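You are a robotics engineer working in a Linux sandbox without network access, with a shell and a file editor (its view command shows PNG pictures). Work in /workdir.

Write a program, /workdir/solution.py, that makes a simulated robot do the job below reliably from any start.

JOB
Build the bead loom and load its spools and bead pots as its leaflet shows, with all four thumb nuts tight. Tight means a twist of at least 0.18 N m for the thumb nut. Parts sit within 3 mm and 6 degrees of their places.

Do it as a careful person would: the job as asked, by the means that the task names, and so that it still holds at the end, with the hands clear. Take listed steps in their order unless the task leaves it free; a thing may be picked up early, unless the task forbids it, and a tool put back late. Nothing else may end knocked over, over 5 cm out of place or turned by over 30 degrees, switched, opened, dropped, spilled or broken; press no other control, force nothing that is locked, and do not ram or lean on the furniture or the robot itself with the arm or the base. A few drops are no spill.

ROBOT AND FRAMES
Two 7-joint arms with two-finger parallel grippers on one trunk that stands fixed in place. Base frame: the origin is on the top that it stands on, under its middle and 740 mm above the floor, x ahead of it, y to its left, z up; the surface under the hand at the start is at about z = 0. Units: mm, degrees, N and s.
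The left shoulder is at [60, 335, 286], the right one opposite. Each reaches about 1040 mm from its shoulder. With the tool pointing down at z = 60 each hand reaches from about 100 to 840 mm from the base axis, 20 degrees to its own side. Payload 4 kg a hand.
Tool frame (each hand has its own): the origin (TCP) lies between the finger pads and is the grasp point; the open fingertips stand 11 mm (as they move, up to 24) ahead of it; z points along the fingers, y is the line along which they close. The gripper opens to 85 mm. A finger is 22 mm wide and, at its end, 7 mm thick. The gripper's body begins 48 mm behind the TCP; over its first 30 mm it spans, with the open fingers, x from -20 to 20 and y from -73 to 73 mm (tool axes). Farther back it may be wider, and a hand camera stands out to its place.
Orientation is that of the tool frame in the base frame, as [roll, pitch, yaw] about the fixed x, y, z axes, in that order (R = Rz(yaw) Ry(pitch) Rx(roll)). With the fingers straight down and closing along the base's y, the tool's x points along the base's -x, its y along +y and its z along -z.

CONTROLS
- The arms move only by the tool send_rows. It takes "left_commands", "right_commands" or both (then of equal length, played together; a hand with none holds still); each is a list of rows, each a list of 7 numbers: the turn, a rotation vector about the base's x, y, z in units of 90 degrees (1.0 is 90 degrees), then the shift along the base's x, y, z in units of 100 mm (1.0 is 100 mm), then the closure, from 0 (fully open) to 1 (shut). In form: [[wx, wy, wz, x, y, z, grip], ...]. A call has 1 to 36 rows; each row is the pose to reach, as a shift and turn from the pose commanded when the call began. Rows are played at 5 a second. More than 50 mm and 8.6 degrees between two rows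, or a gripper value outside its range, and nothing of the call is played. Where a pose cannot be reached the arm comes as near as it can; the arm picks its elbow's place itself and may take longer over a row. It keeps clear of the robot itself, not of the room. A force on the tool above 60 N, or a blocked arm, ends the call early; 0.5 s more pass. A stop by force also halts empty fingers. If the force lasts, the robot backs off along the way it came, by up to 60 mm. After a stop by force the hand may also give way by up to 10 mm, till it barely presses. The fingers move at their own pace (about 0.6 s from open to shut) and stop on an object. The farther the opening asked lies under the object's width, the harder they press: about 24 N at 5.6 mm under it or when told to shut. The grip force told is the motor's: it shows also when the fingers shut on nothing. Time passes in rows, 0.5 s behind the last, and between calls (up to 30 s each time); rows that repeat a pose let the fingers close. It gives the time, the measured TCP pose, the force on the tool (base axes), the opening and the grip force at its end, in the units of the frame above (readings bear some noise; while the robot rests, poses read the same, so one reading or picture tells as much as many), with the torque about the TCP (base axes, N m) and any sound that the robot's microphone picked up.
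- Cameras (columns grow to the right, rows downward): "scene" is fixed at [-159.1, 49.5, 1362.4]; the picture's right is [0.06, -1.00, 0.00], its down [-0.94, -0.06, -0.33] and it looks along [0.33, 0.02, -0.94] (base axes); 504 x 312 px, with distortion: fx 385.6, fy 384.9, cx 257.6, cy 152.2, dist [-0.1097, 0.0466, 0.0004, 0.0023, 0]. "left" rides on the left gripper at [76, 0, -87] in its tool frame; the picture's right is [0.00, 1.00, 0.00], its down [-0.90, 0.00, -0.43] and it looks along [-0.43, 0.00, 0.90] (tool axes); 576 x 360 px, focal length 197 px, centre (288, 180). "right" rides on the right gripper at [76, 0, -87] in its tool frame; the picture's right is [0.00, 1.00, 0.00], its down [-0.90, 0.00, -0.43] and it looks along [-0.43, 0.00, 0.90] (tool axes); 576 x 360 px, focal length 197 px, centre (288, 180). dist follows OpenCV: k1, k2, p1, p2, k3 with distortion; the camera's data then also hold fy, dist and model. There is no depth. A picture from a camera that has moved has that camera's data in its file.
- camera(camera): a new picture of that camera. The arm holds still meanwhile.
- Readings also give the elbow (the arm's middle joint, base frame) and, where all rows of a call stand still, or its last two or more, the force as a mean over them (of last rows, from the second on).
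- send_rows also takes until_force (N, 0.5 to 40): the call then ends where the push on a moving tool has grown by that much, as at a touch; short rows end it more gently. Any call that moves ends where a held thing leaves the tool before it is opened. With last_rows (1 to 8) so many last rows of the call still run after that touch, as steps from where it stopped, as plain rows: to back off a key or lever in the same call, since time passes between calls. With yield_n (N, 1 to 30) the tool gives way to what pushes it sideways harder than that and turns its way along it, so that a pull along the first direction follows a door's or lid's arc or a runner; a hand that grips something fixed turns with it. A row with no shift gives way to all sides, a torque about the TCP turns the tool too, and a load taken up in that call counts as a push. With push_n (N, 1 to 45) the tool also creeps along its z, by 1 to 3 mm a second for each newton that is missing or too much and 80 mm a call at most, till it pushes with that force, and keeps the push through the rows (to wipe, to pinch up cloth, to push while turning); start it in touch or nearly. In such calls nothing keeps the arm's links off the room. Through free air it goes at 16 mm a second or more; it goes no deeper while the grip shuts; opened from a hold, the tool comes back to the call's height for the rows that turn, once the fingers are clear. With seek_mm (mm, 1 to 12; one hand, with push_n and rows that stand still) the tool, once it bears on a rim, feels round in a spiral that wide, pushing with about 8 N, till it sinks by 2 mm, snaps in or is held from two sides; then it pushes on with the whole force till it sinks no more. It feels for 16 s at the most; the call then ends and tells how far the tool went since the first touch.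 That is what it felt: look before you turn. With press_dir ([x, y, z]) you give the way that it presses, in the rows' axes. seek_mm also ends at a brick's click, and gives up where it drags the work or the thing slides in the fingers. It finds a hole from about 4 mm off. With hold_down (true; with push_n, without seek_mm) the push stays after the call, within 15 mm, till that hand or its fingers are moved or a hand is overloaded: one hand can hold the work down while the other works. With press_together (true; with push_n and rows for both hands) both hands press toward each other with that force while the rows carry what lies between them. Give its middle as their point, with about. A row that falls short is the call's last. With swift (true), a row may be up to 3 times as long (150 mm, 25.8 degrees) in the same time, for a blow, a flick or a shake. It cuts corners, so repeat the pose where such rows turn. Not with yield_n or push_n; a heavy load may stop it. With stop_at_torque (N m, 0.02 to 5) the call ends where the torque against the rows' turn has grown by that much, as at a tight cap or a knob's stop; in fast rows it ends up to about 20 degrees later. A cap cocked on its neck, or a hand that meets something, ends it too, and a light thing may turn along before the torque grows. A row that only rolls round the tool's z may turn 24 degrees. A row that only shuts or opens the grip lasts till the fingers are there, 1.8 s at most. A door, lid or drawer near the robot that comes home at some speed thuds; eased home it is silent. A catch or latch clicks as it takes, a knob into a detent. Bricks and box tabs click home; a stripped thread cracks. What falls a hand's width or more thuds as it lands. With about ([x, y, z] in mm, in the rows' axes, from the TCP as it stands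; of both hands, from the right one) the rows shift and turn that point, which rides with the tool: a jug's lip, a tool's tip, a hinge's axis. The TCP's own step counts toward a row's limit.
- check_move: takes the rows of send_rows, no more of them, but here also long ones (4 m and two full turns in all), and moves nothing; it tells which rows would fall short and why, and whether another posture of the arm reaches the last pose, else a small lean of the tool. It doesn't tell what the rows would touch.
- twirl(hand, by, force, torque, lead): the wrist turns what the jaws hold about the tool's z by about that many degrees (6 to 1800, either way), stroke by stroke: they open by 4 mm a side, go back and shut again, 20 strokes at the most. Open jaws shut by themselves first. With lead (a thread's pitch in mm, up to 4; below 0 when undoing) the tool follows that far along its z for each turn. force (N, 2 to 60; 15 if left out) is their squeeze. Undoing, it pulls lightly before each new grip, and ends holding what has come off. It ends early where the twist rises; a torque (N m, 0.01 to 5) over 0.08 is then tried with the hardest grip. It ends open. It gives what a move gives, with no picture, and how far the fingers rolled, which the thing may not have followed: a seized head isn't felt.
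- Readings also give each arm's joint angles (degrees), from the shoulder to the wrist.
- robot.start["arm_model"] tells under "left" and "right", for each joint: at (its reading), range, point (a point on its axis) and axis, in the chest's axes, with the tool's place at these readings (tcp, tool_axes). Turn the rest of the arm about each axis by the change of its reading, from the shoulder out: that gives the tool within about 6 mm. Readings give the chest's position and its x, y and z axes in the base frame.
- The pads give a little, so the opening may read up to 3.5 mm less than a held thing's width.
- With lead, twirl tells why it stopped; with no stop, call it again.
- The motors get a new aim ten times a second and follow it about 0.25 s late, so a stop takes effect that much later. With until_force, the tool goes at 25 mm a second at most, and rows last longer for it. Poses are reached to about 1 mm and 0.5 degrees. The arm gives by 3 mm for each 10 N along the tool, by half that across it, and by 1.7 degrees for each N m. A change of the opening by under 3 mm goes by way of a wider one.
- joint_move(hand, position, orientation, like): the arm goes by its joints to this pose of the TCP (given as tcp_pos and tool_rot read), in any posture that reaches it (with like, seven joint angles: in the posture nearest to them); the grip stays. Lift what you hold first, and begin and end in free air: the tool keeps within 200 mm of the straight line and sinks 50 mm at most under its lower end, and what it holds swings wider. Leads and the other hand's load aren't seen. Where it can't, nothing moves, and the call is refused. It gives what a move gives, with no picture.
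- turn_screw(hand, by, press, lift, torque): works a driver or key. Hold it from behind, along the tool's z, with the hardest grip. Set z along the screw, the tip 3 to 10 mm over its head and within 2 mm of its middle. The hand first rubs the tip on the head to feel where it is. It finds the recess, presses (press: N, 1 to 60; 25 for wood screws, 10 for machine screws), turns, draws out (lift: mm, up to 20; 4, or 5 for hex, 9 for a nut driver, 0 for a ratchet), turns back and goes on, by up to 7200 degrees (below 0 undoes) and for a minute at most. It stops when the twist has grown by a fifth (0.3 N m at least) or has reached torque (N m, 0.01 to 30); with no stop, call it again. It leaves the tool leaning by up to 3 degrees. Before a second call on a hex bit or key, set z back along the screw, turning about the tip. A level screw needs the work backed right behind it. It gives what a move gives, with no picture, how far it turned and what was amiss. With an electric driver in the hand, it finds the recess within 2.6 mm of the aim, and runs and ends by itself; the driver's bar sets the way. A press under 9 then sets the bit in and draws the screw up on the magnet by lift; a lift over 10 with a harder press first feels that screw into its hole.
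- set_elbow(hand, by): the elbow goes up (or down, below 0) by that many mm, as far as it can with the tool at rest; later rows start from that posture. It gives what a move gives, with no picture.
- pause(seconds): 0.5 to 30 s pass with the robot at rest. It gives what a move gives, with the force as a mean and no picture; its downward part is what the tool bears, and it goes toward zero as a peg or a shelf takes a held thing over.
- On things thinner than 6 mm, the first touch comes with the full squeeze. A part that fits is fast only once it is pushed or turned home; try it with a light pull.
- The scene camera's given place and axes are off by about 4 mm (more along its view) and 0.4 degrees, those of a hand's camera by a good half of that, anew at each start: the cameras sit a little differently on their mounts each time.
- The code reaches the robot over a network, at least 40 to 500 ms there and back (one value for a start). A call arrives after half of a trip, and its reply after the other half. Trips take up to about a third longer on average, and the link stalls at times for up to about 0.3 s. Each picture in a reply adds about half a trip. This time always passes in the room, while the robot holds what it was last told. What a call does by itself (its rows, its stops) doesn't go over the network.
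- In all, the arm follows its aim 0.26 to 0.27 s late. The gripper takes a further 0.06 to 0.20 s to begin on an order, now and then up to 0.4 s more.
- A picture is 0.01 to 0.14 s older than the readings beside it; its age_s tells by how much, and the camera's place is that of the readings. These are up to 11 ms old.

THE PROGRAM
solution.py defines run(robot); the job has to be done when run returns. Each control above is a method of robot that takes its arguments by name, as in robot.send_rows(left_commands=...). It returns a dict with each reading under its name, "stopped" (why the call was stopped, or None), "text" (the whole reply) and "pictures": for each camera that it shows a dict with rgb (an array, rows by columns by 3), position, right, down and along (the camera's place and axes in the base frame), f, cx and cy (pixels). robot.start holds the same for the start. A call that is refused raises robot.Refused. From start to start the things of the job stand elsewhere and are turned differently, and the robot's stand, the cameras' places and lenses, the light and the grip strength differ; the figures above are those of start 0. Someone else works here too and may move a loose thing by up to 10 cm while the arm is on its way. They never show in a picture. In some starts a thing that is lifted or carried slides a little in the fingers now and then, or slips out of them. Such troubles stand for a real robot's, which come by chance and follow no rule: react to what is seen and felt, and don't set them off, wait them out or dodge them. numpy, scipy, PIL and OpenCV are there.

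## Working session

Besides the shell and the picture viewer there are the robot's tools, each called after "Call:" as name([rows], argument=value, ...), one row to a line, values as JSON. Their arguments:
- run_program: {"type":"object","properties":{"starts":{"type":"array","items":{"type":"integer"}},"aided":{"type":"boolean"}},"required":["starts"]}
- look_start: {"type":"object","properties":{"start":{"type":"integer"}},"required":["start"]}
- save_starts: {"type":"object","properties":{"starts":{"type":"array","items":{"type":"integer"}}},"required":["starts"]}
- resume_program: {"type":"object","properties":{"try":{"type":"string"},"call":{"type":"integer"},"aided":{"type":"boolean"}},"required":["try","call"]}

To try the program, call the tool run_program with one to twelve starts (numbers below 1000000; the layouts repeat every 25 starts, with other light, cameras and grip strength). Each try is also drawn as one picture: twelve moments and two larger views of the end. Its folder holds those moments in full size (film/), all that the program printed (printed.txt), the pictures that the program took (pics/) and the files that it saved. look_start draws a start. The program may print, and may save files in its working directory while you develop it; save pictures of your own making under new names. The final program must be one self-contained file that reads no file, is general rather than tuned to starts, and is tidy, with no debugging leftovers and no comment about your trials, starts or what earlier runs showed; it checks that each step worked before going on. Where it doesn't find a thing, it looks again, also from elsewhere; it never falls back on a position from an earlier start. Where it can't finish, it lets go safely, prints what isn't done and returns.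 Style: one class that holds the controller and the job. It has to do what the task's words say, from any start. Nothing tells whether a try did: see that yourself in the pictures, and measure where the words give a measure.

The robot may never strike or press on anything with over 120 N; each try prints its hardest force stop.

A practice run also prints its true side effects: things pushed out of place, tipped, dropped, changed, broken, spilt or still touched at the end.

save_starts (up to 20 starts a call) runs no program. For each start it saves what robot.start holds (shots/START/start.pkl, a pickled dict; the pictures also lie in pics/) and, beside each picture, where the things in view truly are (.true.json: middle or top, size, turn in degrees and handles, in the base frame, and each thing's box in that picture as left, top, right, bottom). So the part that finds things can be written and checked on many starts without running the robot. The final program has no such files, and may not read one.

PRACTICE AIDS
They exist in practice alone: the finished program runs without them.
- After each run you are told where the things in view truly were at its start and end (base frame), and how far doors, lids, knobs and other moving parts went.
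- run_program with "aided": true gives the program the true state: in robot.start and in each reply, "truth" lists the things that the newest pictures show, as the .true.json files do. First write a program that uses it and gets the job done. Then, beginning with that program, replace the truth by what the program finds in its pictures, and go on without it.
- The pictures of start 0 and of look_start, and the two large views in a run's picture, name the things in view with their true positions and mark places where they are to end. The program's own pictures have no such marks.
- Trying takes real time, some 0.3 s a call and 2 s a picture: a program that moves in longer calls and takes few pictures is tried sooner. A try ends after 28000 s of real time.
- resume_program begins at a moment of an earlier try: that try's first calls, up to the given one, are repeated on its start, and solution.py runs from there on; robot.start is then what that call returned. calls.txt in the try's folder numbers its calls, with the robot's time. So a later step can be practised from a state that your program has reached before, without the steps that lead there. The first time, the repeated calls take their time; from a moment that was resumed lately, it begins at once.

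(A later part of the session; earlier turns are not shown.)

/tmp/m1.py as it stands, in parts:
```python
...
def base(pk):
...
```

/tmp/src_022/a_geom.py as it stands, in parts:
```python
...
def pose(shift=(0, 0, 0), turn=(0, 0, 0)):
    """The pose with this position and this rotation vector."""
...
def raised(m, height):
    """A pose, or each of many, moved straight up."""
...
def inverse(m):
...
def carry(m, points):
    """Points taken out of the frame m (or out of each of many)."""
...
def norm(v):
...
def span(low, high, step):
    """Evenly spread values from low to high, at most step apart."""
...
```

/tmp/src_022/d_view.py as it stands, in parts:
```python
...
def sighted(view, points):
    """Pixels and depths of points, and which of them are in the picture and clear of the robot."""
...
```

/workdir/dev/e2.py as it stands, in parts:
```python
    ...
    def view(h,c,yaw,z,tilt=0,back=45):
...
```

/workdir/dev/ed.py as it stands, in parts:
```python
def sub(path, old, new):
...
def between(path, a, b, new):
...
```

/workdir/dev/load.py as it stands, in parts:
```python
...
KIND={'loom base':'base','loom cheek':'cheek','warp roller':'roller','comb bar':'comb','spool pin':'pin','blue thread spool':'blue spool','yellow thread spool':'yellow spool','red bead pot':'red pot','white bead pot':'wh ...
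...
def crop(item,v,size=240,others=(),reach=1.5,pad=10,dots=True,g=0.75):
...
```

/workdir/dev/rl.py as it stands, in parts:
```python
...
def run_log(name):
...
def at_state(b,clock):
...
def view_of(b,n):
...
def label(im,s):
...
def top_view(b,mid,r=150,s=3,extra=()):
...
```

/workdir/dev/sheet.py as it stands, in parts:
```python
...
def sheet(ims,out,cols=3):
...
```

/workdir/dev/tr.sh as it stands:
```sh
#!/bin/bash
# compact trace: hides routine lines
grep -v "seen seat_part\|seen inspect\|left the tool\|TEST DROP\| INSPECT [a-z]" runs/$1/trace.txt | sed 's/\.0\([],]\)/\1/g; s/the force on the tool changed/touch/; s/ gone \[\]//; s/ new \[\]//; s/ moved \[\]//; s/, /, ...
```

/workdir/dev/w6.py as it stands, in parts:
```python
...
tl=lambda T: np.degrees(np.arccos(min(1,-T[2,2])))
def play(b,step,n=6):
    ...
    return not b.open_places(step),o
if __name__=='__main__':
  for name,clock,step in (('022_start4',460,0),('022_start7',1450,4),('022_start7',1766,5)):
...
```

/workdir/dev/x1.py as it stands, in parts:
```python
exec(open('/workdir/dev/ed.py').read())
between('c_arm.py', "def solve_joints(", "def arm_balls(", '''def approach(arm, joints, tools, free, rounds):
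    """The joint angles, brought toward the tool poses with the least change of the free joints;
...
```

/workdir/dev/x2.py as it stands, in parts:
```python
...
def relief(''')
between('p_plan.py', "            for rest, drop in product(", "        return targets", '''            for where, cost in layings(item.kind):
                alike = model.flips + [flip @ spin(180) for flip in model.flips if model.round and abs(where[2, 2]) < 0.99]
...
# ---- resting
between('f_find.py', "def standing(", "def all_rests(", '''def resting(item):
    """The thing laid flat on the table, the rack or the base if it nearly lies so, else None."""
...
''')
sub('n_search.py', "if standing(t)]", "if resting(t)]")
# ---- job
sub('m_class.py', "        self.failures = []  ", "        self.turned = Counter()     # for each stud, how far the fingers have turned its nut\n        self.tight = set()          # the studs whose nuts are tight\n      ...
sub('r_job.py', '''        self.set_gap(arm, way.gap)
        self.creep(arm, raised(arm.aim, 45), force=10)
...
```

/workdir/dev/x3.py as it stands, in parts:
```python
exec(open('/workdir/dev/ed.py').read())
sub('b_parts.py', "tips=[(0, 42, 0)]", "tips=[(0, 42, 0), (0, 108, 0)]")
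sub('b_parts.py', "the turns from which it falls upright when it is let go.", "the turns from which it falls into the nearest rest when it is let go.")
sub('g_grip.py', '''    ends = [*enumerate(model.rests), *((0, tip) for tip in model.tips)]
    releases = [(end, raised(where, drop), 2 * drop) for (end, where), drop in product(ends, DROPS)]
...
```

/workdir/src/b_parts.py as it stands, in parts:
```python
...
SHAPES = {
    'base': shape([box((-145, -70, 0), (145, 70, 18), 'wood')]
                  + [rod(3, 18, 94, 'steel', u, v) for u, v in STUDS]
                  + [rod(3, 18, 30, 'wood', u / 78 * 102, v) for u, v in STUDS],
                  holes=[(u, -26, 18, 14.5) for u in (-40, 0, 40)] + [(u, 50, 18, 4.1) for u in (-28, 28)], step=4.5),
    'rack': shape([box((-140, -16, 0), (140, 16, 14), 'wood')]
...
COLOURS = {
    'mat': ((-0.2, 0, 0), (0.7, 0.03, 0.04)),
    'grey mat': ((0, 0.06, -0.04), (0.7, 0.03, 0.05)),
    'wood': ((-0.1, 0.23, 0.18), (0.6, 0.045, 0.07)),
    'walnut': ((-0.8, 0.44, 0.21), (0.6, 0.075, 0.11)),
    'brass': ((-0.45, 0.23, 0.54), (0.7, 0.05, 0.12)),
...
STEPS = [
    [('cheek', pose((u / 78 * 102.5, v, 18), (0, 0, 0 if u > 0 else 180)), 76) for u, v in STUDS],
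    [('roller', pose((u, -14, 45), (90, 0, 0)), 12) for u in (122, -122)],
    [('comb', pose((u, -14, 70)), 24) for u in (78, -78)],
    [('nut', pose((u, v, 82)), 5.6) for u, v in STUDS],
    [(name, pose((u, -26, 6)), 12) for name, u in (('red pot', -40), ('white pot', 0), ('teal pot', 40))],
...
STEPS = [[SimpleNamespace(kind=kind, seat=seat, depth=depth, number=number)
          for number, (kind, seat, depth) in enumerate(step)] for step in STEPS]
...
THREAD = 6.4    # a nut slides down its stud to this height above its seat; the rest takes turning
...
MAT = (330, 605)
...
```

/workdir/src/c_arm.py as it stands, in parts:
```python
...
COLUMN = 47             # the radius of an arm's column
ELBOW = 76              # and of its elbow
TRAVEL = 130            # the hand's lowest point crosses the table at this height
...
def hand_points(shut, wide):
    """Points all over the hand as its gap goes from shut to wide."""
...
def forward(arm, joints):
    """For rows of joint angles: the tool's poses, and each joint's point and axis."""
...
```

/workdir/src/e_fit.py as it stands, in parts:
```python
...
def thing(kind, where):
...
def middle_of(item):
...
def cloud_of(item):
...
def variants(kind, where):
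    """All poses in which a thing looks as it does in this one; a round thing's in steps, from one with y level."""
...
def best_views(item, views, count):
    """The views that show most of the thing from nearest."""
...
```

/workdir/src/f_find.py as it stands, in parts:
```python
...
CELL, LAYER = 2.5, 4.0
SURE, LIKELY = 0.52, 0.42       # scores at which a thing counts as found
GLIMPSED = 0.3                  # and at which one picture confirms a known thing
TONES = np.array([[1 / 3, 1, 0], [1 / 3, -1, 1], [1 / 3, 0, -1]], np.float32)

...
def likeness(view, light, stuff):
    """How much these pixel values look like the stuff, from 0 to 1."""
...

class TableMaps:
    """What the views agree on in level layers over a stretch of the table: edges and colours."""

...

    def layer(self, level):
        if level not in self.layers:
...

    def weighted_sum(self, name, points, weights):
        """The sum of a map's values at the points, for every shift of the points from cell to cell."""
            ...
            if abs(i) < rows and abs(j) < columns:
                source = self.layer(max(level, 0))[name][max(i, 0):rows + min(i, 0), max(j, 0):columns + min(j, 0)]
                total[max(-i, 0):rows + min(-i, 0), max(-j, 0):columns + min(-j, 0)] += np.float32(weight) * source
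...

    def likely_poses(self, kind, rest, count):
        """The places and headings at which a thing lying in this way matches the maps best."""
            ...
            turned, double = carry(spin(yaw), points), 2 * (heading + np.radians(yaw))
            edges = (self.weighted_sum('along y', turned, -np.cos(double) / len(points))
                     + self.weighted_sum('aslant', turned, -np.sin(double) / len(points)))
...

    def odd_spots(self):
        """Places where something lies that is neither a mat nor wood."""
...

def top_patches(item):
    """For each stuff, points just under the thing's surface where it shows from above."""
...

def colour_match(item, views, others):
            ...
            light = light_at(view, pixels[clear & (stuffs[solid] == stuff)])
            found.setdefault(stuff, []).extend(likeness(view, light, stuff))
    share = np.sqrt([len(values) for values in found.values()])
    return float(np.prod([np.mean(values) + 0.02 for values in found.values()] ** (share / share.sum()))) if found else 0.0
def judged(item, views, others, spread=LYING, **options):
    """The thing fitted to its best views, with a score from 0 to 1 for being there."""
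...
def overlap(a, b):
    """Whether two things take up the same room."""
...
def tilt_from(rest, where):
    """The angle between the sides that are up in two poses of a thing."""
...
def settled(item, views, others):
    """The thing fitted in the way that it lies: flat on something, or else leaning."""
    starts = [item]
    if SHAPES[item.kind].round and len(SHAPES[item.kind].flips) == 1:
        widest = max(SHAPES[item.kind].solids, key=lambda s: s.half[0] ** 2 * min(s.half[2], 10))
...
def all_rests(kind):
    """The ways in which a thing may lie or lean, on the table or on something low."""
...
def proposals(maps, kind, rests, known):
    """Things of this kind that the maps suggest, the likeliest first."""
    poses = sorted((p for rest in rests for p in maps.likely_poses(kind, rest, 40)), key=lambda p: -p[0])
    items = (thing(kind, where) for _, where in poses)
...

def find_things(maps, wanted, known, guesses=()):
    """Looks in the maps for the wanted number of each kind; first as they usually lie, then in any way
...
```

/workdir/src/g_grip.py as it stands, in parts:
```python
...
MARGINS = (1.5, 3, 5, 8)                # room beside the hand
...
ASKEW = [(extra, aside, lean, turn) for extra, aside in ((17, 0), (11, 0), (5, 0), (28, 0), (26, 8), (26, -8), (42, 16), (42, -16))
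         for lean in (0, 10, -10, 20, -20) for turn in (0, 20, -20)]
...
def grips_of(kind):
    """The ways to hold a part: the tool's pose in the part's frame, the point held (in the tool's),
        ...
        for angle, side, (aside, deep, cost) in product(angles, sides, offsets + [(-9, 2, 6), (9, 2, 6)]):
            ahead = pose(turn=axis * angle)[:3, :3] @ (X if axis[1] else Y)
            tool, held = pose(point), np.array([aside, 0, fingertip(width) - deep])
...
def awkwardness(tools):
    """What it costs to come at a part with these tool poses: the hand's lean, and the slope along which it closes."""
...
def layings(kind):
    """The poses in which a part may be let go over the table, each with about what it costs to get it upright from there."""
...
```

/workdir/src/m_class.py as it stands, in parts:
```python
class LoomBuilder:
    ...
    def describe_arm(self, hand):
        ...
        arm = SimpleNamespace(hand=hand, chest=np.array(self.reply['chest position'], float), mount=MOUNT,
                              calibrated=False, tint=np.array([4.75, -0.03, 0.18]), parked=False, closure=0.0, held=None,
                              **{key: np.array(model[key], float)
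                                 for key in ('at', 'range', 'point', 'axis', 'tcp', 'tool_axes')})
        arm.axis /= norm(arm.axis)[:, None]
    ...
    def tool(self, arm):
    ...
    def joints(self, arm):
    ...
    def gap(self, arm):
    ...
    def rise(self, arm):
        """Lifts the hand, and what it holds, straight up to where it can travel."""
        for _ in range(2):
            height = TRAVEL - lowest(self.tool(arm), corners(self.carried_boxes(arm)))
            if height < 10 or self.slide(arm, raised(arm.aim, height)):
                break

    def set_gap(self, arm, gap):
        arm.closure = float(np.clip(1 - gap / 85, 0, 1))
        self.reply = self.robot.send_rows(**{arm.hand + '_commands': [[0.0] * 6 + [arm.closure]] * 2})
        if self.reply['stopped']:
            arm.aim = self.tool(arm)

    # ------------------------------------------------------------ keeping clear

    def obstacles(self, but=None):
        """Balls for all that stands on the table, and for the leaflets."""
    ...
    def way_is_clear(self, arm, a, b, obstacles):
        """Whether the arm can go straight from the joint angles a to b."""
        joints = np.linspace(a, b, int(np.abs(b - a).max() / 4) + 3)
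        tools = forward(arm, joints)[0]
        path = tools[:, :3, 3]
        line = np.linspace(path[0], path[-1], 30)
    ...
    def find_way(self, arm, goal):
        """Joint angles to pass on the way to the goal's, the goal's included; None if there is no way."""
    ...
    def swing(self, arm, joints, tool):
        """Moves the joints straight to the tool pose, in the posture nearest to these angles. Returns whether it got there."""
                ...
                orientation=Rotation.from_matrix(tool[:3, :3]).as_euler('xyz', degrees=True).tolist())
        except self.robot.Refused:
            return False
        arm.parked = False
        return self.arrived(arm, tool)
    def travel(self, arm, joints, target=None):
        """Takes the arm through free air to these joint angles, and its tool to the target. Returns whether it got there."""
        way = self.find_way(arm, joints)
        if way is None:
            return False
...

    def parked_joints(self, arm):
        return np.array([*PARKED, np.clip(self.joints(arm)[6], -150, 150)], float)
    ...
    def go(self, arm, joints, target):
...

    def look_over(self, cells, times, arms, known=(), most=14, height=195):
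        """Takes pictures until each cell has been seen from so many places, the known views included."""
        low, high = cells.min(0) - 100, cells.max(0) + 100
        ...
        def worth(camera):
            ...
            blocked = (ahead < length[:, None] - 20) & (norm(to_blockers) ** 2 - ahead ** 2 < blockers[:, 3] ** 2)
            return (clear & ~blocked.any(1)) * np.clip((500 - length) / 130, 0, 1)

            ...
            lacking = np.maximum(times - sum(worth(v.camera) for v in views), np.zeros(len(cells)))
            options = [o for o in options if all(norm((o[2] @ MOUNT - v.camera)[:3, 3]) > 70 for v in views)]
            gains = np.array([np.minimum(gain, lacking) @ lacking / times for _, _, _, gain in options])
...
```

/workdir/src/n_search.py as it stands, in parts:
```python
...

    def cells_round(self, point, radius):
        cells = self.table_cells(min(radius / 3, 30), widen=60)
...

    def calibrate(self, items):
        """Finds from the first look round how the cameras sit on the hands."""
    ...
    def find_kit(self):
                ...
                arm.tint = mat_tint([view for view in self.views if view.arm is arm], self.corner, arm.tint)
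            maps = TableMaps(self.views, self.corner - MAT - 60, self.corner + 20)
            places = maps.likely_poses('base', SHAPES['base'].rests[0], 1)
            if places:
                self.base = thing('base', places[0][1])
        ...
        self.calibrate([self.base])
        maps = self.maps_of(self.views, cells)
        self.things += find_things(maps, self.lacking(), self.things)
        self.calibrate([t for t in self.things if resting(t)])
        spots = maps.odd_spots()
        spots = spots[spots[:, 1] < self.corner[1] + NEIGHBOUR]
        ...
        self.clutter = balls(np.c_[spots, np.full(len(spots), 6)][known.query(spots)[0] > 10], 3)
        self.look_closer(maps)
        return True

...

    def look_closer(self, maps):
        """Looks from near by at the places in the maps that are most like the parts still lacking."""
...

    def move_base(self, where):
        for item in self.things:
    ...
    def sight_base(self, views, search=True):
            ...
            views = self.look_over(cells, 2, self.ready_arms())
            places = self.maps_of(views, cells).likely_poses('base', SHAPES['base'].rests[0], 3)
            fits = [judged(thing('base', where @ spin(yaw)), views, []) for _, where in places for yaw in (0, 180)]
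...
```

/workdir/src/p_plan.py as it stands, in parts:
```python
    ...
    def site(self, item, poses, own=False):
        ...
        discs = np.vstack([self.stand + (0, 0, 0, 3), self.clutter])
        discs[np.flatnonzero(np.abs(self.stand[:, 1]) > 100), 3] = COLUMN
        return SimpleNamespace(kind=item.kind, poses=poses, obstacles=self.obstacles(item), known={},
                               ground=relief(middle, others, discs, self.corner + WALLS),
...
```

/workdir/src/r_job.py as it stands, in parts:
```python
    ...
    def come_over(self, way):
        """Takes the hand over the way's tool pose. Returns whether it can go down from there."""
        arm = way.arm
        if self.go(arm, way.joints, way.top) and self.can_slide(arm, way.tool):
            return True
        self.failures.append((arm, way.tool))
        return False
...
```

```bash
cd /workdir && bash dev/tr.sh 024_start19 165 | grep -v "slide set_down touch\|TRUE SLIDE\|base True\|PICK FAILED" | awk '$1>2253' | head -24;  cat > /tmp/q.py <<'E'
exec(open('/workdir/dev/rl.py').read())
ims=[]
for name,ns,kind,ref in (('024_start19',range(145,152),'white bead pot',None),('024_start19',range(218,225),'white bead pot',None),('024_start12',range(187,201),'thumb nut',(306,283))):
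    b=run_log(name); n0=len(ims)
    for n in ns:
        v=view_of(b,n); c=[t for t in v.truth or [] if t['name']==kind]
        if ref: c=[t for t in c if t['centre'][2]<70 and norm(np.array(t['centre'][:2])-ref)<150]
        if c and len(ims)-n0<6:
            t=c[0]; print(n,t['centre'],t['size']); i=thing(KIND[kind],pose(np.array(t['centre'])-SHAPES[KIND[kind]].middle))
            if sighted(v,middle_of(i)[None])[2][0]: ims.append(label(crop(i,v,180,pad=40,dots=False),f'{n}'))
    while len(ims)%6: ims.append(ims[-1]*0)
sheet(ims,'/workdir/v/a.png',6)
E
python3 /tmp/q.py
```

```text
2367   SEARCH [252,318] 584 views 269-289 new ['white pot[259,728,15]t0 0.46']
2367 PLAN white pot[259,728,15]t0 left c14=g0+3+3 t30/30 gap45 STAGE 3s
2444   SEARCH [300,170] 28 views 292-294
2455   seen pick_up 295 0.48=0.55x0.77 n74 [-0.2,1.4] 0.0
2469   DROPPED white pot at [336,347,176] had gap 28.0 in seat_part
2497   SEARCH [334,350] 59 views 296-302
2607   SEARCH [252,318] 584 views 303-323 new ['white pot[308,62,13]t88 0.50']
2607 PLAN white pot[308,62,13]t88 left c23=g2+8+6 t41/45 gap45 STAGE 3s
2674   DROPPED white pot at [318,173,127] had gap 29.7 in set_down
2687   SEARCH [321,173] 56 views 325-328 new ['white pot[337,88,15]t0 0.51']
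2701   seen pick_up 329 0.48=0.55x0.76 n72 [0.2,0.8] -0.0
2773   DROPPED pin at [106,556,187] had gap 6.2 in pick_up
2780   SEARCH [105,550] 58 views 337-339 new ['pin[102,555,31]t0 0.54']
2916   DROPPED yellow spool at [484,241,170] had gap 26.6 in pick_up
2926   SEARCH [445,226] 39 views 352-355 new ['yellow spool[483,241,18]t0 0.68']
2947   DROPPED blue spool at [459,316,168] had gap 26.7 in pick_up
2967   SEARCH [424,313] 40 views 357-362 new ['blue spool[459,316,18]t0 0.66']
3067 LEFT []
145 [259.0, 728.0, 16.0] [28.0, 28.0, 31.0]
146 [259.0, 728.0, 16.0] [28.0, 28.0, 31.0]
147 [259.0, 728.0, 16.0] [28.0, 28.0, 31.0]
148 [259.0, 728.0, 16.0] [28.0, 28.0, 31.0]
149 [259.0, 728.0, 16.0] [28.0, 28.0, 31.0]
150 [259.0, 728.0, 16.0] [28.0, 28.0, 31.0]
151 [259.0, 728.0, 16.0] [28.0, 28.0, 31.0]
218 [259.0, 728.0, 16.0] [28.0, 28.0, 31.0]
219 [259.0, 728.0, 16.0] [28.0, 28.0, 31.0]
220 [259.0, 728.0, 16.0] [28.0, 28.0, 31.0]
221 [259.0, 728.0, 16.0] [28.0, 28.0, 31.0]
222 [259.0, 728.0, 16.0] [28.0, 28.0, 31.0]
223 [259.0, 728.0, 16.0] [28.0, 28.0, 31.0]
224 [259.0, 728.0, 16.0] [28.0, 28.0, 31.0]
```

View /workdir/v/a.png

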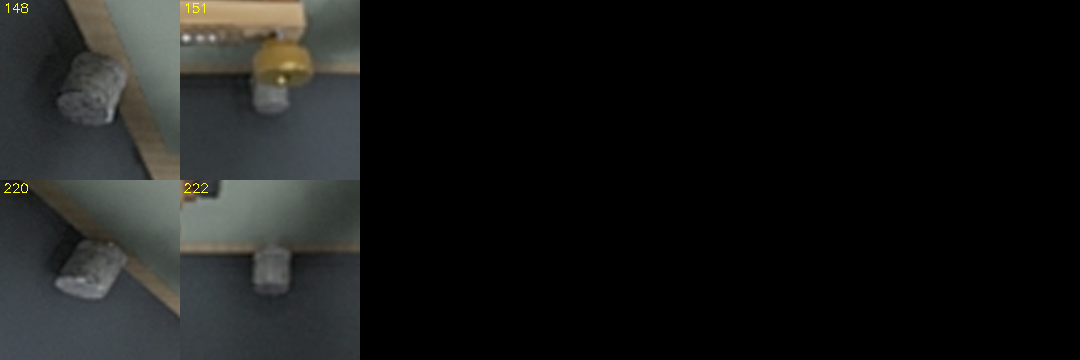

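```bash
cd /workdir && cat > /tmp/q.py <<'E'
exec(open('/workdir/dev/w6.py').read())
ims=[]
for name,clock,kind,c,n in (('024_start13',1404,'pin',(370,244),152),('024_start12',921,'roller',(27,-31),102),('024_start11',1760,'teal pot',(-52,35),250),('022_start7',1766,'pin',None,None)):
    b=run_log(name); at_state(b,clock); L=[t for t in b.loose() if t.kind==kind]
    t=min(L,key=lambda t:norm(middle_of(t)[:2]-c)) if c else max(L,key=lambda t:(tilt_from(SHAPES[kind].rests[0],t.pose)>85))
    print(name,middle_of(t),t.pose[:3,2]); ims.append(top_view(b,middle_of(t),r=90,s=2))
    if n is None: n=max(i for i,l in enumerate(b.log) if l['clock']<clock)-8
    vs=[view_of(b,k) for k in range(n,n+5)]; v=best_views(t,vs,1)[0]; ims.append(crop(t,v,360,pad=110))
sheet(ims,'/workdir/v/a.png',4)
E
python3 /tmp/q.py;  bash dev/tr.sh 024_start11 165 | tail -12
```

```text
022_start4 True ['cheek 89>90 l c39=g5+3+0 t1/0 2s', 'cheek 90>0 l c39=g5+12+6 t45/45 0s', 'cheek 0>seat l c4=g1+1+3 t0/0 4s']
022_start7 True ['teal pot 90>0 r c32=g6+12+5 t47/45 3s', 'teal pot 0>seat l c3=g1+1+1 t15/15 2s']
022_start7 False ['pin 79>0 r c34=g7+9+10 t18/60 3s', 'pin 0>seat l c1=g0+1+1 t0/0 0s', 'NONE 4s']
024_start13 [370.05 243.78   6.9 ] [ 0.96  0.25 -0.12]
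024_start12 [ 27.32 -31.43  12.11] [-0.82  0.57  0.  ]
024_start11 [-51.67  35.08  13.49] [ 0.93 -0.37  0.03]
022_start7 [226.56 470.81   6.56] [-0.02 -0.99 -0.15]
2080   slide insert touch  miss [-0.4,-0.9,12.7] F [-0.8,0.4,0.9] gap 6.1
2080   SEEK  ['first touch: [-5.5,3.1,-2.8]']
2098   slide insert  miss [-3.1,0.7,-4.4] F [0.5,1,-0.9] gap 6.1
2098   INSERT FAILED
2108   slide set_down touch  miss [-0.5,-0.2,7.8] F [-0.5,-0.2,1.6] gap 6.1
2129   base True [-2.6,1.1] -0.84
2129   SEARCH [300,68] 29 views 312-316 gone ['pin[299,69,43]t0'] new ['pin[302,71,31]t0 0.72']
2153   base True [-0.7,-1] -0.09
2196   DROPPED blue spool at [443,115,171] had gap 26.5 in pick_up
2217   SEARCH [422,110] 51 views 325-330 new ['blue spool[452,140,13]t90 0.63']
2264 PLAN blue spool[452,140,13]t90 left c12=g1+6+5 t45/45 gap44 seat[-28,50] 1s
2318 LEFT ['a teal pot is not in its place']
```

View /workdir/v/a.png

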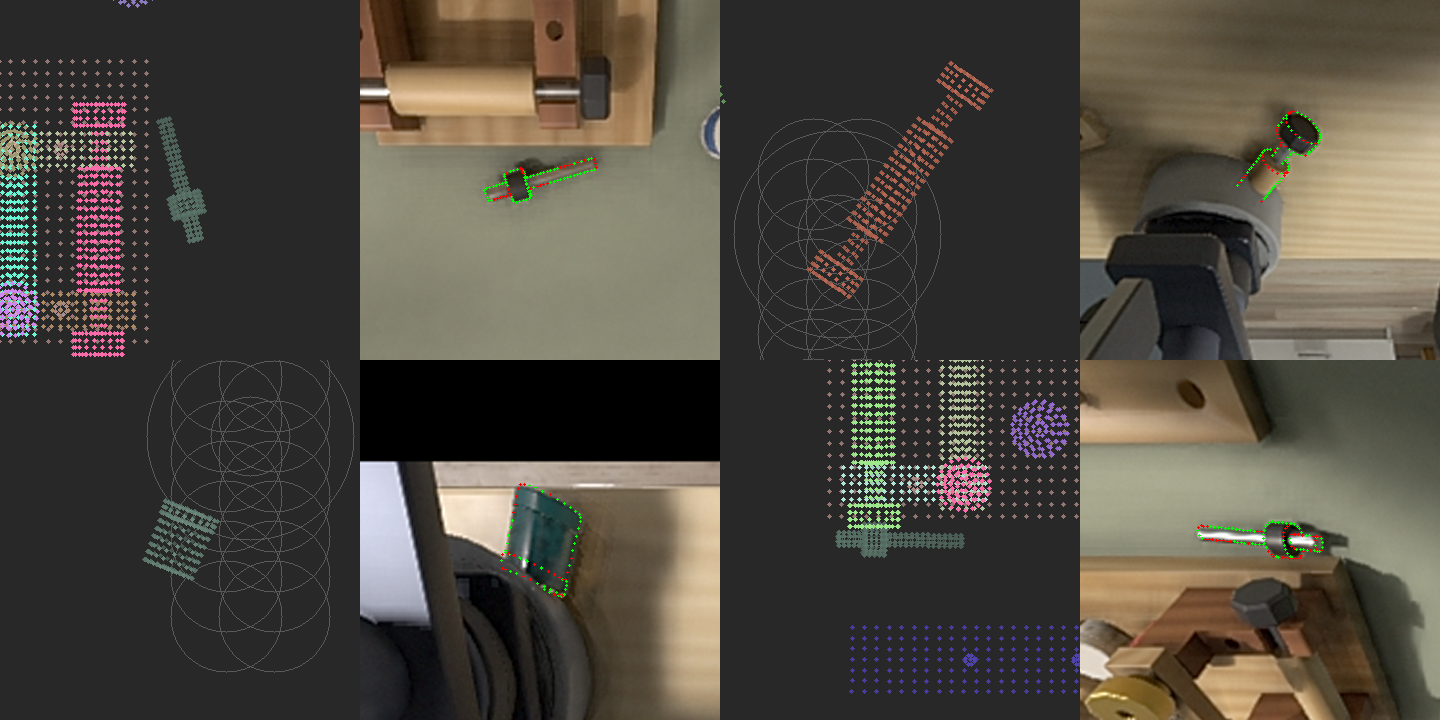

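```bash
cd /workdir && for d in runs/022_* runs/024_*; do n=$(grep -c DROPPED $d/trace.txt); t=$(grep -c "TEST DROP" $d/trace.txt); echo "$d natural $((n-t)) slides $(grep -c 'TRUE SLIDE' $d/trace.txt) moved $(grep -c 'seen pick_up.* 0\.[01][0-9]=0\.[012]' $d/trace.txt): $(grep -B1 DROPPED $d/trace.txt | awk '/TEST DROP/{skip=1;next} /DROPPED/{if(!skip) printf "%s%s(%s) ", $3,($4=="at"?"":$4),$NF; skip=0}')"; done
```

```text
runs/022_start0 natural 0 slides 2 moved 0: 
runs/022_start1 natural 1 slides 0 moved 0: roller(pick_up) 
runs/022_start14 natural 0 slides 0 moved 0: 
runs/022_start2 natural 1 slides 2 moved 0: pin(insert) 
runs/022_start3 natural 0 slides 0 moved 0: 
runs/022_start4 natural 2 slides 2 moved 0: cheek(set_down) cheek(pick_up) 
runs/022_start6 natural 2 slides 0 moved 0: roller(pick_up) nut(pick_up) 
runs/022_start7 natural 3 slides 2 moved 0: tealpot(pick_up) tealpot(pick_up) pin(seat_part) 
runs/022_start8 natural 1 slides 0 moved 0: nut(pick_up) 
runs/022_start9 natural 0 slides 0 moved 0: 
runs/024_start10 natural 0 slides 0 moved 0: 
runs/024_start11 natural 3 slides 5 moved 0: roller(pick_up) tealpot(pick_up) tealpot(set_down) 
runs/024_start12 natural 4 slides 2 moved 0: cheek(pick_up) roller(pick_up) roller(pick_up) nut(pick_up) 
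runs/024_start13 natural 0 slides 0 moved 0: 
runs/024_start15 natural 0 slides 0 moved 0: 
runs/024_start16 natural 0 slides 0 moved 0: 
runs/024_start17 natural 0 slides 0 moved 0: 
runs/024_start18 natural 0 slides 2 moved 0: 
runs/024_start19 natural 8 slides 2 moved 5: cheek(pick_up) cheek(pick_up) roller(pick_up) whitepot(seat_part) redpot(pick_up) whitepot(seat_part) whitepot(set_down) bluespool(pick_up) 
runs/024_start20 natural 0 slides 0 moved 0: 
```

```bash
cd /workdir && sed -i "s/^if __name__=='__main__':/if False:/" dev/w6.py && cat > /tmp/q.py <<'E'
exec(open('/workdir/dev/w6.py').read())
b=run_log('024_start13'); at_state(b,1404); t=[t for t in b.loose() if t.kind=='pin'][0]
print(middle_of(t), b.base.pose[:3,3])
lying=variants('pin',t.pose); site=b.site(t,lying,own=True); n=0
for g in grips_of('pin'):
    w=b.ways_down(site,g,b.ready_arms(),ASKEW)
    if w: n+=1; print(g.width,g.cost,g.held,{h:(round(x.cost),round(tl(x.tool))) for h,x in w.items()})
print(n,len(grips_of('pin')),[(round(tilt_from(SHAPES['pin'].rests[0],w)),round(c)) for w,c in layings('pin')])
for g in grips_of('pin'):
    if g.width==62: print(g.cost,g.held,g.tool[:3,2])
E
python3 /tmp/q.py
```

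```text
[370.05 243.78   6.9 ] [359.4  405.45  -0.  ]
62 9 [-9.    0.   16.63] {'left': (16, 59), 'right': (16, 59)}
62 4 [-7.    0.   15.63] {'left': (6, 3), 'right': (6, 3)}
62 9 [-9.    0.   16.63] {'left': (4, 3), 'right': (4, 3)}
3 384 [(0, 0), (0, 6), (0, 16), (97, 22), (97, 28), (97, 38)]
3 [ 0.    0.   15.63] [0. 1. 0.]
4 [-7.    0.   15.63] [0. 1. 0.]
4 [ 7.    0.   15.63] [0. 1. 0.]
9 [-9.    0.   16.63] [0. 1. 0.]
9 [ 9.    0.   16.63] [0. 1. 0.]
3 [ 0.    0.   15.63] [0. 1. 0.]
4 [-7.    0.   15.63] [0. 1. 0.]
4 [ 7.    0.   15.63] [0. 1. 0.]
9 [-9.    0.   16.63] [0. 1. 0.]
9 [ 9.    0.   16.63] [0. 1. 0.]
```

```bash
cd /workdir && cp -r src /tmp/src_024 && cat dev/ed.py && python3 - <<'E'
exec(open('/workdir/dev/ed.py').read())
sub('g_grip.py',"(X if axis[1] else Y)","(Y if axis[0] else X)")
E
cat > /tmp/q.py <<'E'
exec(open('/workdir/dev/w6.py').read())
for name,clock,step in (('024_start13',1404,5),('022_start7',1766,5)):
    b=run_log(name); at_state(b,clock); print(name,*play(b,STEPS[step]),flush=True)
E
python3 /tmp/q.py
```

```text
def sub(path, old, new):
    path='/workdir/src/'+path if '/' not in path else path
    s=open(path).read(); assert s.count(old)==1, (path, s.count(old), old); open(path,'w').write(s.replace(old,new))
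def between(path, a, b, new):
    path='/workdir/src/'+path if '/' not in path else path
    s=open(path).read(); assert s.count(a)==1, (path, s.count(a), a); i=s.index(a); j=s.index(b,i) if b else len(s); open(path,'w').write(s[:i]+new+s[j:])
024_start13 True ['pin 97>97 l c46=g4+6+1 t3/7 3s', 'pin 97>0 l c31=g2+8+5 t52/45 1s', 'pin 0>seat l c0=g0+0+0 t0/0 0s']
022_start7 False ['pin 79>0 r c34=g7+9+10 t18/60 3s', 'pin 0>seat l c1=g0+1+1 t0/0 0s', 'NONE 6s']
```

```bash
cd /workdir && cat > /tmp/q.py <<'E'
exec(open('/workdir/dev/w6.py').read())
b=run_log('022_start7'); at_state(b,1766); t=max([t for t in b.loose() if t.kind=='pin'],key=lambda t:tilt_from(SHAPES['pin'].rests[0],t.pose))
print(carry(inverse(b.base.pose)@t.pose,[(0,0,0),(0,0,18),(0,0,62)]))
lying=variants('pin',t.pose); site=b.site(t,lying,own=True); n=0
for g in grips_of('pin'):
    if g.width!=62: continue
    for v in lying:
      for lean in (0,10,-10):
        T=v@g.tool@pose(g.held,(lean,0,0))@pose(-g.held)
        if np.isfinite(awkwardness(T)):
            P=carry(T,hand_points(62,67)); i,j=((P[:,:2]-site.ground.low).astype(int).clip(0,459)).T; d=P[:,2]-site.ground.maps[i,j,0]; k=d.argmin()
            if d.min()>-25: print(g.held,lean,round(tl(T)),'bad',(d<0).sum(),d.min().round(1),hand_points(62,67)[k],carry(inverse(b.base.pose),P[k:k+1])[0])
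E
python3 /tmp/q.py | head -30
```

```text
[[-140.36  -81.33   11.26]
 [-122.58  -81.6     8.49]
 [ -79.11  -82.28    1.73]]
[ 0.    0.   15.63] 0 17 bad 49 -19.4 [11.3  38.5  18.63] [-71.51 -70.7    0.61]
[ 0.    0.   15.63] -10 15 bad 18 -14.0 [ 11.3  -34.75  18.63] [-143.71  -68.03    5.99]
[ 0.    0.   15.63] 0 31 bad 49 -16.4 [11.3  38.5  18.63] [-71.05 -71.11   3.6 ]
[ 0.    0.   15.63] -10 30 bad 34 -12.3 [  7.53 -31.    18.63] [-139.75  -70.64    7.7 ]
[ 0.    0.   15.63] 0 46 bad 60 -11.4 [-11.3   38.5   18.63] [-73.34 -88.24  -9.41]
[ 0.    0.   15.63] -10 44 bad 43 -9.5 [  7.53 -31.    18.63] [-139.3   -70.12   10.55]
[ 0.    0.   15.63] 0 60 bad 130 -14.2 [-20.    48.5  -24.67] [ -62.08 -127.45    1.84]
[ 0.    0.   15.63] -10 59 bad 115 -11.4 [-20.    41.57 -30.98] [ -76.73 -138.33   10.58]
[-7.    0.   15.63] -10 44 bad 17 -9.8 [  0.   -31.    18.63] [-139.36  -70.5    10.17]
[-7.    0.   15.63] 0 60 bad 47 -6.6 [-11.3   38.5   18.63] [-72.49 -81.93  -4.58]
[-7.    0.   15.63] -10 59 bad 27 -7.0 [  0.   -31.    18.63] [-138.93  -70.63   12.98]
[ 7.    0.   15.63] 0 9 bad 54 -8.7 [ 15.   -26.57 -23.46] [-129.86  -73.49   49.21]
[ 7.    0.   15.63] 10 19 bad 104 -10.8 [ 7.53 38.5  18.63] [-74.26 -81.82  -8.77]
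[ 7.    0.   15.63] -10 1 bad 8 -6.5 [ 15.   -22.14 -27.55] [-132.62  -73.45   49.22]
[ 7.    0.   15.63] 0 17 bad 55 -9.0 [-11.3   38.5   18.63] [-73.13 -99.27  -6.96]
[ 7.    0.   15.63] 10 24 bad 103 -15.1 [-11.3   38.5   18.63] [-75.18 -97.52 -13.13]
[ 7.    0.   15.63] -10 15 bad 26 -3.6 [-11.3  -38.5   18.63] [-149.07  -96.38   -1.64]
[ 7.    0.   15.63] 0 31 bad 75 -13.0 [-11.3   38.5   18.63] [-73.72 -96.71 -11.03]
[ 7.    0.   15.63] 10 35 bad 115 -18.5 [-11.3   38.5   18.63] [-75.65 -93.36 -16.54]
[ 7.    0.   15.63] -10 30 bad 59 -7.3 [-11.3   38.5   18.63] [ -72.94 -100.09   -5.26]
[ 7.    0.   15.63] 0 46 bad 124 -16.3 [-11.3   38.5   18.63] [-74.18 -93.17 -14.3 ]
[ 7.    0.   15.63] 10 49 bad 169 -20.8 [-11.3   38.5   18.63] [-75.92 -88.45 -18.77]
[ 7.    0.   15.63] -10 44 bad 106 -11.6 [-11.3   38.5   18.63] [-73.58 -97.94  -9.59]
[ 7.    0.   15.63] 0 60 bad 288 -20.1 [-20.    48.5  -24.67] [ -63.06 -130.93   -4.15]
[ 7.    0.   15.63] -10 59 bad 265 -17.4 [-20.    41.57 -30.98] [ -77.72 -141.82    4.59]
[-9.    0.   16.63] 0 60 bad 26 -4.4 [-11.3   38.5   18.63] [-72.15 -81.8   -2.38]
[-9.    0.   16.63] -10 59 bad 13 -4.8 [  0.   -31.    18.63] [-138.75  -70.48   15.2 ]
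```

```bash
cd /workdir && python3 - <<'E'
import re,textwrap
exec(open('/workdir/dev/ed.py').read())
# ---- maps as functions
s=open('src/f_find.py').read()
i,j=s.index('class TableMaps:'),s.index('def top_patches')
body=s[i:j]
body=body[body.index('    def layer(self'):]
body=textwrap.dedent(body).replace('\ndef ','\n\ndef ')
body=body.replace('def layer(self,','def map_layer(maps,').replace('self.layer(','map_layer(maps, ').replace('self.weighted_sum(','weighted_sum(maps, ').replace('(self,','(maps,').replace('(self)','(maps)').replace('self.','maps.')
body=body.replace('''        maps = (sums / (total + 0.1)).reshape(-1, len(maps.xs), len(maps.ys))
        maps.layers[level] = dict(zip(['along y', 'aslant', *COLOURS], maps))''','''        means = (sums / (total + 0.1)).reshape(-1, len(maps.xs), len(maps.ys))
        maps.layers[level] = dict(zip(['along y', 'aslant', *COLOURS], means))''')
body=body.replace('def map_layer(maps, level):\n','def map_layer(maps, level):\n    """The maps at one height: of the edges\' directions, and of each stuff."""\n')
head='''def table_maps(views, cells):
    """What the views agree on in level layers over the table round the cells. Layers are made as they are needed."""
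    low, high = cells.min(0) - 30, cells.max(0) + 30
    return SimpleNamespace(views=views, xs=np.arange(low[0], high[0], CELL), ys=np.arange(low[1], high[1], CELL), layers={},
                           smooth=[np.log(cv2.GaussianBlur(view.rgb, (0, 0), 0.7) + 10) for view in views])


'''
open('src/f_find.py','w').write(s[:i]+head+body+s[j:])
sub('f_find.py','maps.likely_poses(kind, rest, 40)','likely_poses(maps, kind, rest, 40)')
sub('f_find.py',"SURE, LIKELY = 0.52, 0.42       # scores at which a thing counts as found\nGLIMPSED = 0.3                  # and at which one picture confirms a known thing\n",
"SURE, LIKELY = 0.52, 0.4        # scores at which a thing counts as found: anywhere, and on a close look\nGLIMPSED = 0.3                  # and at which one picture confirms a known thing\nGLARE = np.log(255)\n")
sub('f_find.py',"            found.setdefault(stuff, []).extend(likeness(view, light, stuff))\n",
"            glare = 0.6 * (light[:, 0] > GLARE) * (stuff == 'brass')\n            found.setdefault(stuff, []).extend(np.maximum(likeness(view, light, stuff), glare))\n")
between('f_find.py','def find_things(',None,'''def find_things(maps, wanted, known, guesses, least):
    """Looks in the maps for the wanted number of each kind; first as they usually lie, then in any way and where
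    they are guessed to be. Returns those that score over least, and the doubtful ones, the likeliest first."""
    found = []

    def choose(candidates, least):
        for item in sorted(candidates, key=lambda t: -t.score):
            lacking = wanted[item.kind] - sum(t.kind == item.kind for t in found)
            if item.score > least and lacking > 0 and not any(overlap(item, t) for t in known + found):
                found.append(item)

    def propose(kind, rests, count):
        return islice(proposals(maps, kind, rests, known + found), count)

    for kind in sorted(+wanted, key=lambda k: -SHAPES[k].radius):
        candidates = [judged(t, maps.views, known + found) for t in propose(kind, SHAPES[kind].rests[:1], wanted[kind] + 6)]
        choose([settled(t, maps.views, known + found) for t in candidates if t.score > LIKELY], SURE)
    candidates = []
    for kind, count in (wanted - Counter(t.kind for t in found)).items():
        candidates += [settled(t, maps.views, known + found)
                       for t in [*propose(kind, all_rests(kind), 30 * count), *(t for t in guesses if t.kind == kind)]]
    choose(candidates, least)
    doubtful = [t for t in candidates if t.score > 0.25 and not any(overlap(t, other) for other in known + found)]
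    return found, sorted(doubtful, key=lambda t: -t.score)


''')
# ---- search
between('n_search.py','    def cells_round(','    def calibrate(','''    def cells_round(self, points, radius):
        cells = self.table_cells(min(radius / 3, 30), widen=60)
        return cells[KDTree(np.atleast_2d(points)[:, :2]).query(cells[:, :2])[0] < radius]

''')
sub('n_search.py','''            maps = TableMaps(self.views, self.corner - MAT - 60, self.corner + 20)
            places = maps.likely_poses('base', SHAPES['base'].rests[0], 1)
''','''            maps = table_maps(self.views, np.array([self.corner - MAT - 30, self.corner - 10]))
            places = likely_poses(maps, 'base', SHAPES['base'].rests[0], 1)
''')
sub('n_search.py','''        maps = self.maps_of(self.views, cells)
        self.things += find_things(maps, self.lacking(), self.things)
''','''        maps = table_maps(self.views, cells)
        self.find_lacking(maps)
''')
sub('n_search.py','maps.odd_spots()','odd_spots(maps)')
sub('n_search.py','        self.look_closer(maps)\n        return True','        return True')
between('n_search.py','    def look_closer(','    def move_base(','''    def find_lacking(self, maps, guesses=(), doubted=()):
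        """Finds lacking things in the maps. Doubtful ones count only after a look from near by."""
        found, doubtful = find_things(maps, self.lacking(), self.things, [*guesses, *doubted], SURE)
        self.things += found
        visited = {kind: [] for kind in self.lacking()}
        for item in [*doubted, *doubtful]:
            middle, places = middle_of(item), visited.get(item.kind)
            if self.lacking()[item.kind] and len(places) < 4 and all(norm(middle - place) > 30 for place in places):
                places.append(middle)
                views = self.look_over(middle[None], 4, self.ready_arms(), most=4, height=155, apart=110)
                self.things += find_things(table_maps(views, middle[None]), self.lacking(), self.things, [item], LIKELY)[0]

    def search(self, cells):
        """Looks over the cells anew: checks the things known to lie there, and finds lacking ones."""
        views = self.look_over(cells, 3, self.ready_arms(), most=len(cells) // 30 + 6, height=175) if len(cells) else []
        if not views:
            return
        region, doubted = KDTree(cells[:, :2]), []

        def within(items):
            return [item for item in items if region.query(middle_of(item)[:2])[0] < 25]

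        self.sight_base(views, search=False)
        for item in within(self.loose() + [t for t in self.things if t.kind == 'rack']):
            seen = settled(item, views, self.things)
            if seen.score > LIKELY:
                item.pose = seen.pose
            else:
                self.forget(item)
                doubted.append(item)
        seated = [thing(place.kind, self.base.pose @ raised(place.seat, height))
                  for step in STEPS for place in self.empty(step) for height in span(0, place.depth + THREAD, 6)]
        self.find_lacking(table_maps(views, cells), within(seated), doubted)

    def find_again(self, kind, points):
        """Looks for a part that has gone: round the points, and then all over the table. Returns whether it was found."""
        count = self.lacking()[kind]
        for cells in (self.cells_round(points, 130), self.table_cells(30, widen=60)):
            if count:
                self.search(cells)
            if self.lacking()[kind] < count:
                return True
        return False

''')
sub('n_search.py',"places = self.maps_of(views, cells).likely_poses('base', SHAPES['base'].rests[0], 3)","places = likely_poses(table_maps(views, cells), 'base', SHAPES['base'].rests[0], 3)")
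sub('f_find.py','''    starts = [item]
    if SHAPES''','''    starts, others = [item], [other for other in others if other is not item]
    if SHAPES''')
# ---- looking
sub('m_class.py','def look_over(self, cells, times, arms, known=(), most=14, height=195):\n        """Takes pictures until each cell has been seen from so many places, the known views included."""',
 'def look_over(self, cells, times, arms, known=(), most=14, height=195, apart=70):\n        """Takes pictures until each cell has been seen from so many places that lie apart, the known views included.\n        The lower the hand, the nearer they have to be."""')
sub('m_class.py','np.clip((500 - length) / 130, 0, 1)','np.clip((110 + 2 * height - length) / 130, 0, 1)')
sub('m_class.py','[:3, 3]) > 70 for v in views)]','[:3, 3]) > apart for v in views)]')
# ---- refusals
sub('m_class.py',"parked=False, closure=0.0, held=None,\n","parked=False, closure=0.0, held=None,\n                              refusals=[],\n")
sub('m_class.py','''        """Whether the arm can go straight from the joint angles a to b."""
''','''        """Whether the arm can go straight from the joint angles a to b."""
        if any(np.abs([a, b] - refused).max() < 10 for refused in arm.refusals):
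            return False
''')
sub('m_class.py','''        except self.robot.Refused:
''','''        except self.robot.Refused:
            arm.refusals.append(np.array([self.joints(arm), joints]))
''')
between('m_class.py','        way = self.find_way(arm, joints)\n','    def parked_joints','''        for _ in range(2):
            way, refusals = self.find_way(arm, joints), len(arm.refusals)
            if way is None:
                break
            tools = list(forward(arm, way)[0])
            if target is not None:
                tools[-1] = target
            if all(self.swing(arm, stop, tool) for stop, tool in zip(way, tools)):
                return True
            if len(arm.refusals) == refusals:
                break
        return False

''')
# ---- column
sub('p_plan.py','discs[np.flatnonzero(np.abs(self.stand[:, 1]) > 100), 3] = COLUMN\n','discs[np.flatnonzero(np.abs(self.stand[:, 1]) > 100), 3] = COLUMN + SHUNNED - MARGINS[0]\n')
sub('c_arm.py','ELBOW = 76 ','SHUNNED = 10            # the robot keeps its hands this far from a column\nELBOW = 76 ')
sub('c_arm.py',"# and of its elbow","# the radius of an elbow")
sub('r_job.py','''        arm = way.arm
        if self.go(arm, way.joints, way.top)''','''        arm = way.arm
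        if arm.held is None and way.gap < self.gap(arm) - 1:
            self.set_gap(arm, way.gap)
        if self.go(arm, way.joints, way.top)''')
E
sed -n 28,100p src/f_find.py; grep -n "maps_of\|TableMaps\|look_closer" src/*.py
```

```text
def table_maps(views, cells):
    """What the views agree on in level layers over the table round the cells. Layers are made as they are needed."""
    low, high = cells.min(0) - 30, cells.max(0) + 30
    return SimpleNamespace(views=views, xs=np.arange(low[0], high[0], CELL), ys=np.arange(low[1], high[1], CELL), layers={},
                           smooth=[np.log(cv2.GaussianBlur(view.rgb, (0, 0), 0.7) + 10) for view in views])


def map_layer(maps, level):
    """The maps at one height: of the edges' directions, and of each stuff."""
    if level not in maps.layers:
        cells = grid(maps.xs, maps.ys, [level * LAYER]).astype(np.float32)
        sums, total = np.zeros((2 + len(COLOURS), len(cells)), np.float32), np.zeros(len(cells), np.float32)
        for view, light in zip(maps.views, maps.smooth):
            distance = norm(cells - view.camera[:3, 3].astype(np.float32))
            shown = np.flatnonzero(distance < 520)
            shown = shown[sighted(view, cells[shown])[2]]
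            if len(shown):
                around = cells[shown] + 1.5 * np.array([X, -X, Y, -Y])[:, None]
                values = sample(light, project(view.camera, around)[0])
                dx, dy = values[0] - values[1], values[2] - values[3]
                xx, yy, xy = (np.einsum('nk,nk->n', a, b) for a, b in ((dx, dx), (dy, dy), (dx, dy)))
                weight = (250 / np.maximum(distance[shown], 200)) ** 3
                edges = [(xx - yy) / (xx + yy + 0.03), 2 * xy / (xx + yy + 0.03)]
                mean = values.mean(0)
                sums[:, shown] += weight * np.array(edges + [likeness(view, mean, stuff) for stuff in COLOURS])
                total[shown] += weight
        means = (sums / (total + 0.1)).reshape(-1, len(maps.xs), len(maps.ys))
        maps.layers[level] = dict(zip(['along y', 'aslant', *COLOURS], means))
    return maps.layers[level]


def weighted_sum(maps, name, points, weights):
    """The sum of a map's values at the points, for every shift of the points from cell to cell."""
    total = np.zeros((len(maps.xs), len(maps.ys)), np.float32)
    rows, columns = total.shape
    for (i, j, level), weight in zip(np.round(points / (CELL, CELL, LAYER)).astype(int), weights):
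        if abs(i) < rows and abs(j) < columns:
            source = map_layer(maps, max(level, 0))[name][max(i, 0):rows + min(i, 0), max(j, 0):columns + min(j, 0)]
            total[max(-i, 0):rows + min(-i, 0), max(-j, 0):columns + min(-j, 0)] += np.float32(weight) * source
    return total


def likely_poses(maps, kind, rest, count):
    """The places and headings at which a thing lying in this way matches the maps best."""
    item, above = thing(kind, rest), np.array([0.1, 0.1, 400])
    points, along = outline(item, above)
    level = np.flatnonzero(np.abs(along[:, 2]) < 0.7)
    level = level[np.linspace(0, len(level) - 1, min(len(level), 60)).astype(int)]
    points, heading = points[level], np.arctan2(along[level, 1], along[level, 0])
    patches = {stuff: spots[::len(spots) // 8 + 1] for stuff, spots in top_patches(item).items()}
    if SHAPES[kind].round and abs(rest[2, 2]) > 0.99:
        yaws = [0]
    else:
        yaws = span(0, 360, np.degrees(4 / SHAPES[kind].radius))[:-1]
        if any(np.allclose(rest @ flip, spin(180) @ rest, atol=0.1) for flip in SHAPES[kind].flips):
            yaws = yaws[yaws < 180]
    best, best_yaw = np.zeros((2, len(maps.xs), len(maps.ys)), np.float32)
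    for yaw in yaws:
        turned, double = carry(spin(yaw), points), 2 * (heading + np.radians(yaw))
        edges = (weighted_sum(maps, 'along y', turned, -np.cos(double) / len(points))
                 + weighted_sum(maps, 'aslant', turned, -np.sin(double) / len(points)))
        colour = sum(weighted_sum(maps, stuff, carry(spin(yaw), spots), np.full(len(spots), 1 / len(spots)))
                     for stuff, spots in patches.items()) / len(patches)
        score = colour * (edges + 0.1)
        best_yaw[score > best] = yaw
        best = np.maximum(best, score)
    i, j = np.nonzero((best == ndimage.maximum_filter(best, 7)) & (best > 0.04))
    order = np.argsort(-best[i, j])[:count]
    return [(best[a, b], pose((maps.xs[a], maps.ys[b], 0), (0, 0, best_yaw[a, b])) @ rest) for a, b in zip(i[order], j[order])]


def odd_spots(maps):
```

```bash
cd /workdir && python3 - <<'E'
exec(open('/workdir/dev/ed.py').read())
sub('n_search.py','table_maps(views, middle[None]), self.lacking(), self.things, [item], LIKELY)[0]','table_maps(views, cloud_of(item)), self.lacking(), self.things, [item], LIKELY)[0]')
E
cat > /tmp/q.py <<'E'
exec(open('/workdir/dev/rl.py').read())
b=run_log('024_start12'); ims=[]
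for n in range(184,246):
    l=b.log[n]; c=[t['centre'] for t in l['truth'] or [] if t['name']=='thumb nut']
    if n in (184,186,187,190,195,205,225,240): print(n,c)
for n in range(187,201):
    v=view_of(b,n); i=thing('nut',pose((306,283,40)))
    if sighted(v,middle_of(i)[None])[2][0]: ims.append(label(crop(i,v,270,pad=110,dots=False),f'{n}'))
sheet(ims[:8],'/workdir/v/a.png',4)
E
python3 /tmp/q.py
```

```text
184 []
186 []
187 [[386.0, 282.0, 96.0]]
190 [[386.0, 282.0, 96.0]]
195 []
205 [[386.0, 282.0, 96.0], [306.0, 126.0, 96.0]]
225 [[386.0, 282.0, 96.0]]
240 [[386.0, 282.0, 96.0]]
```

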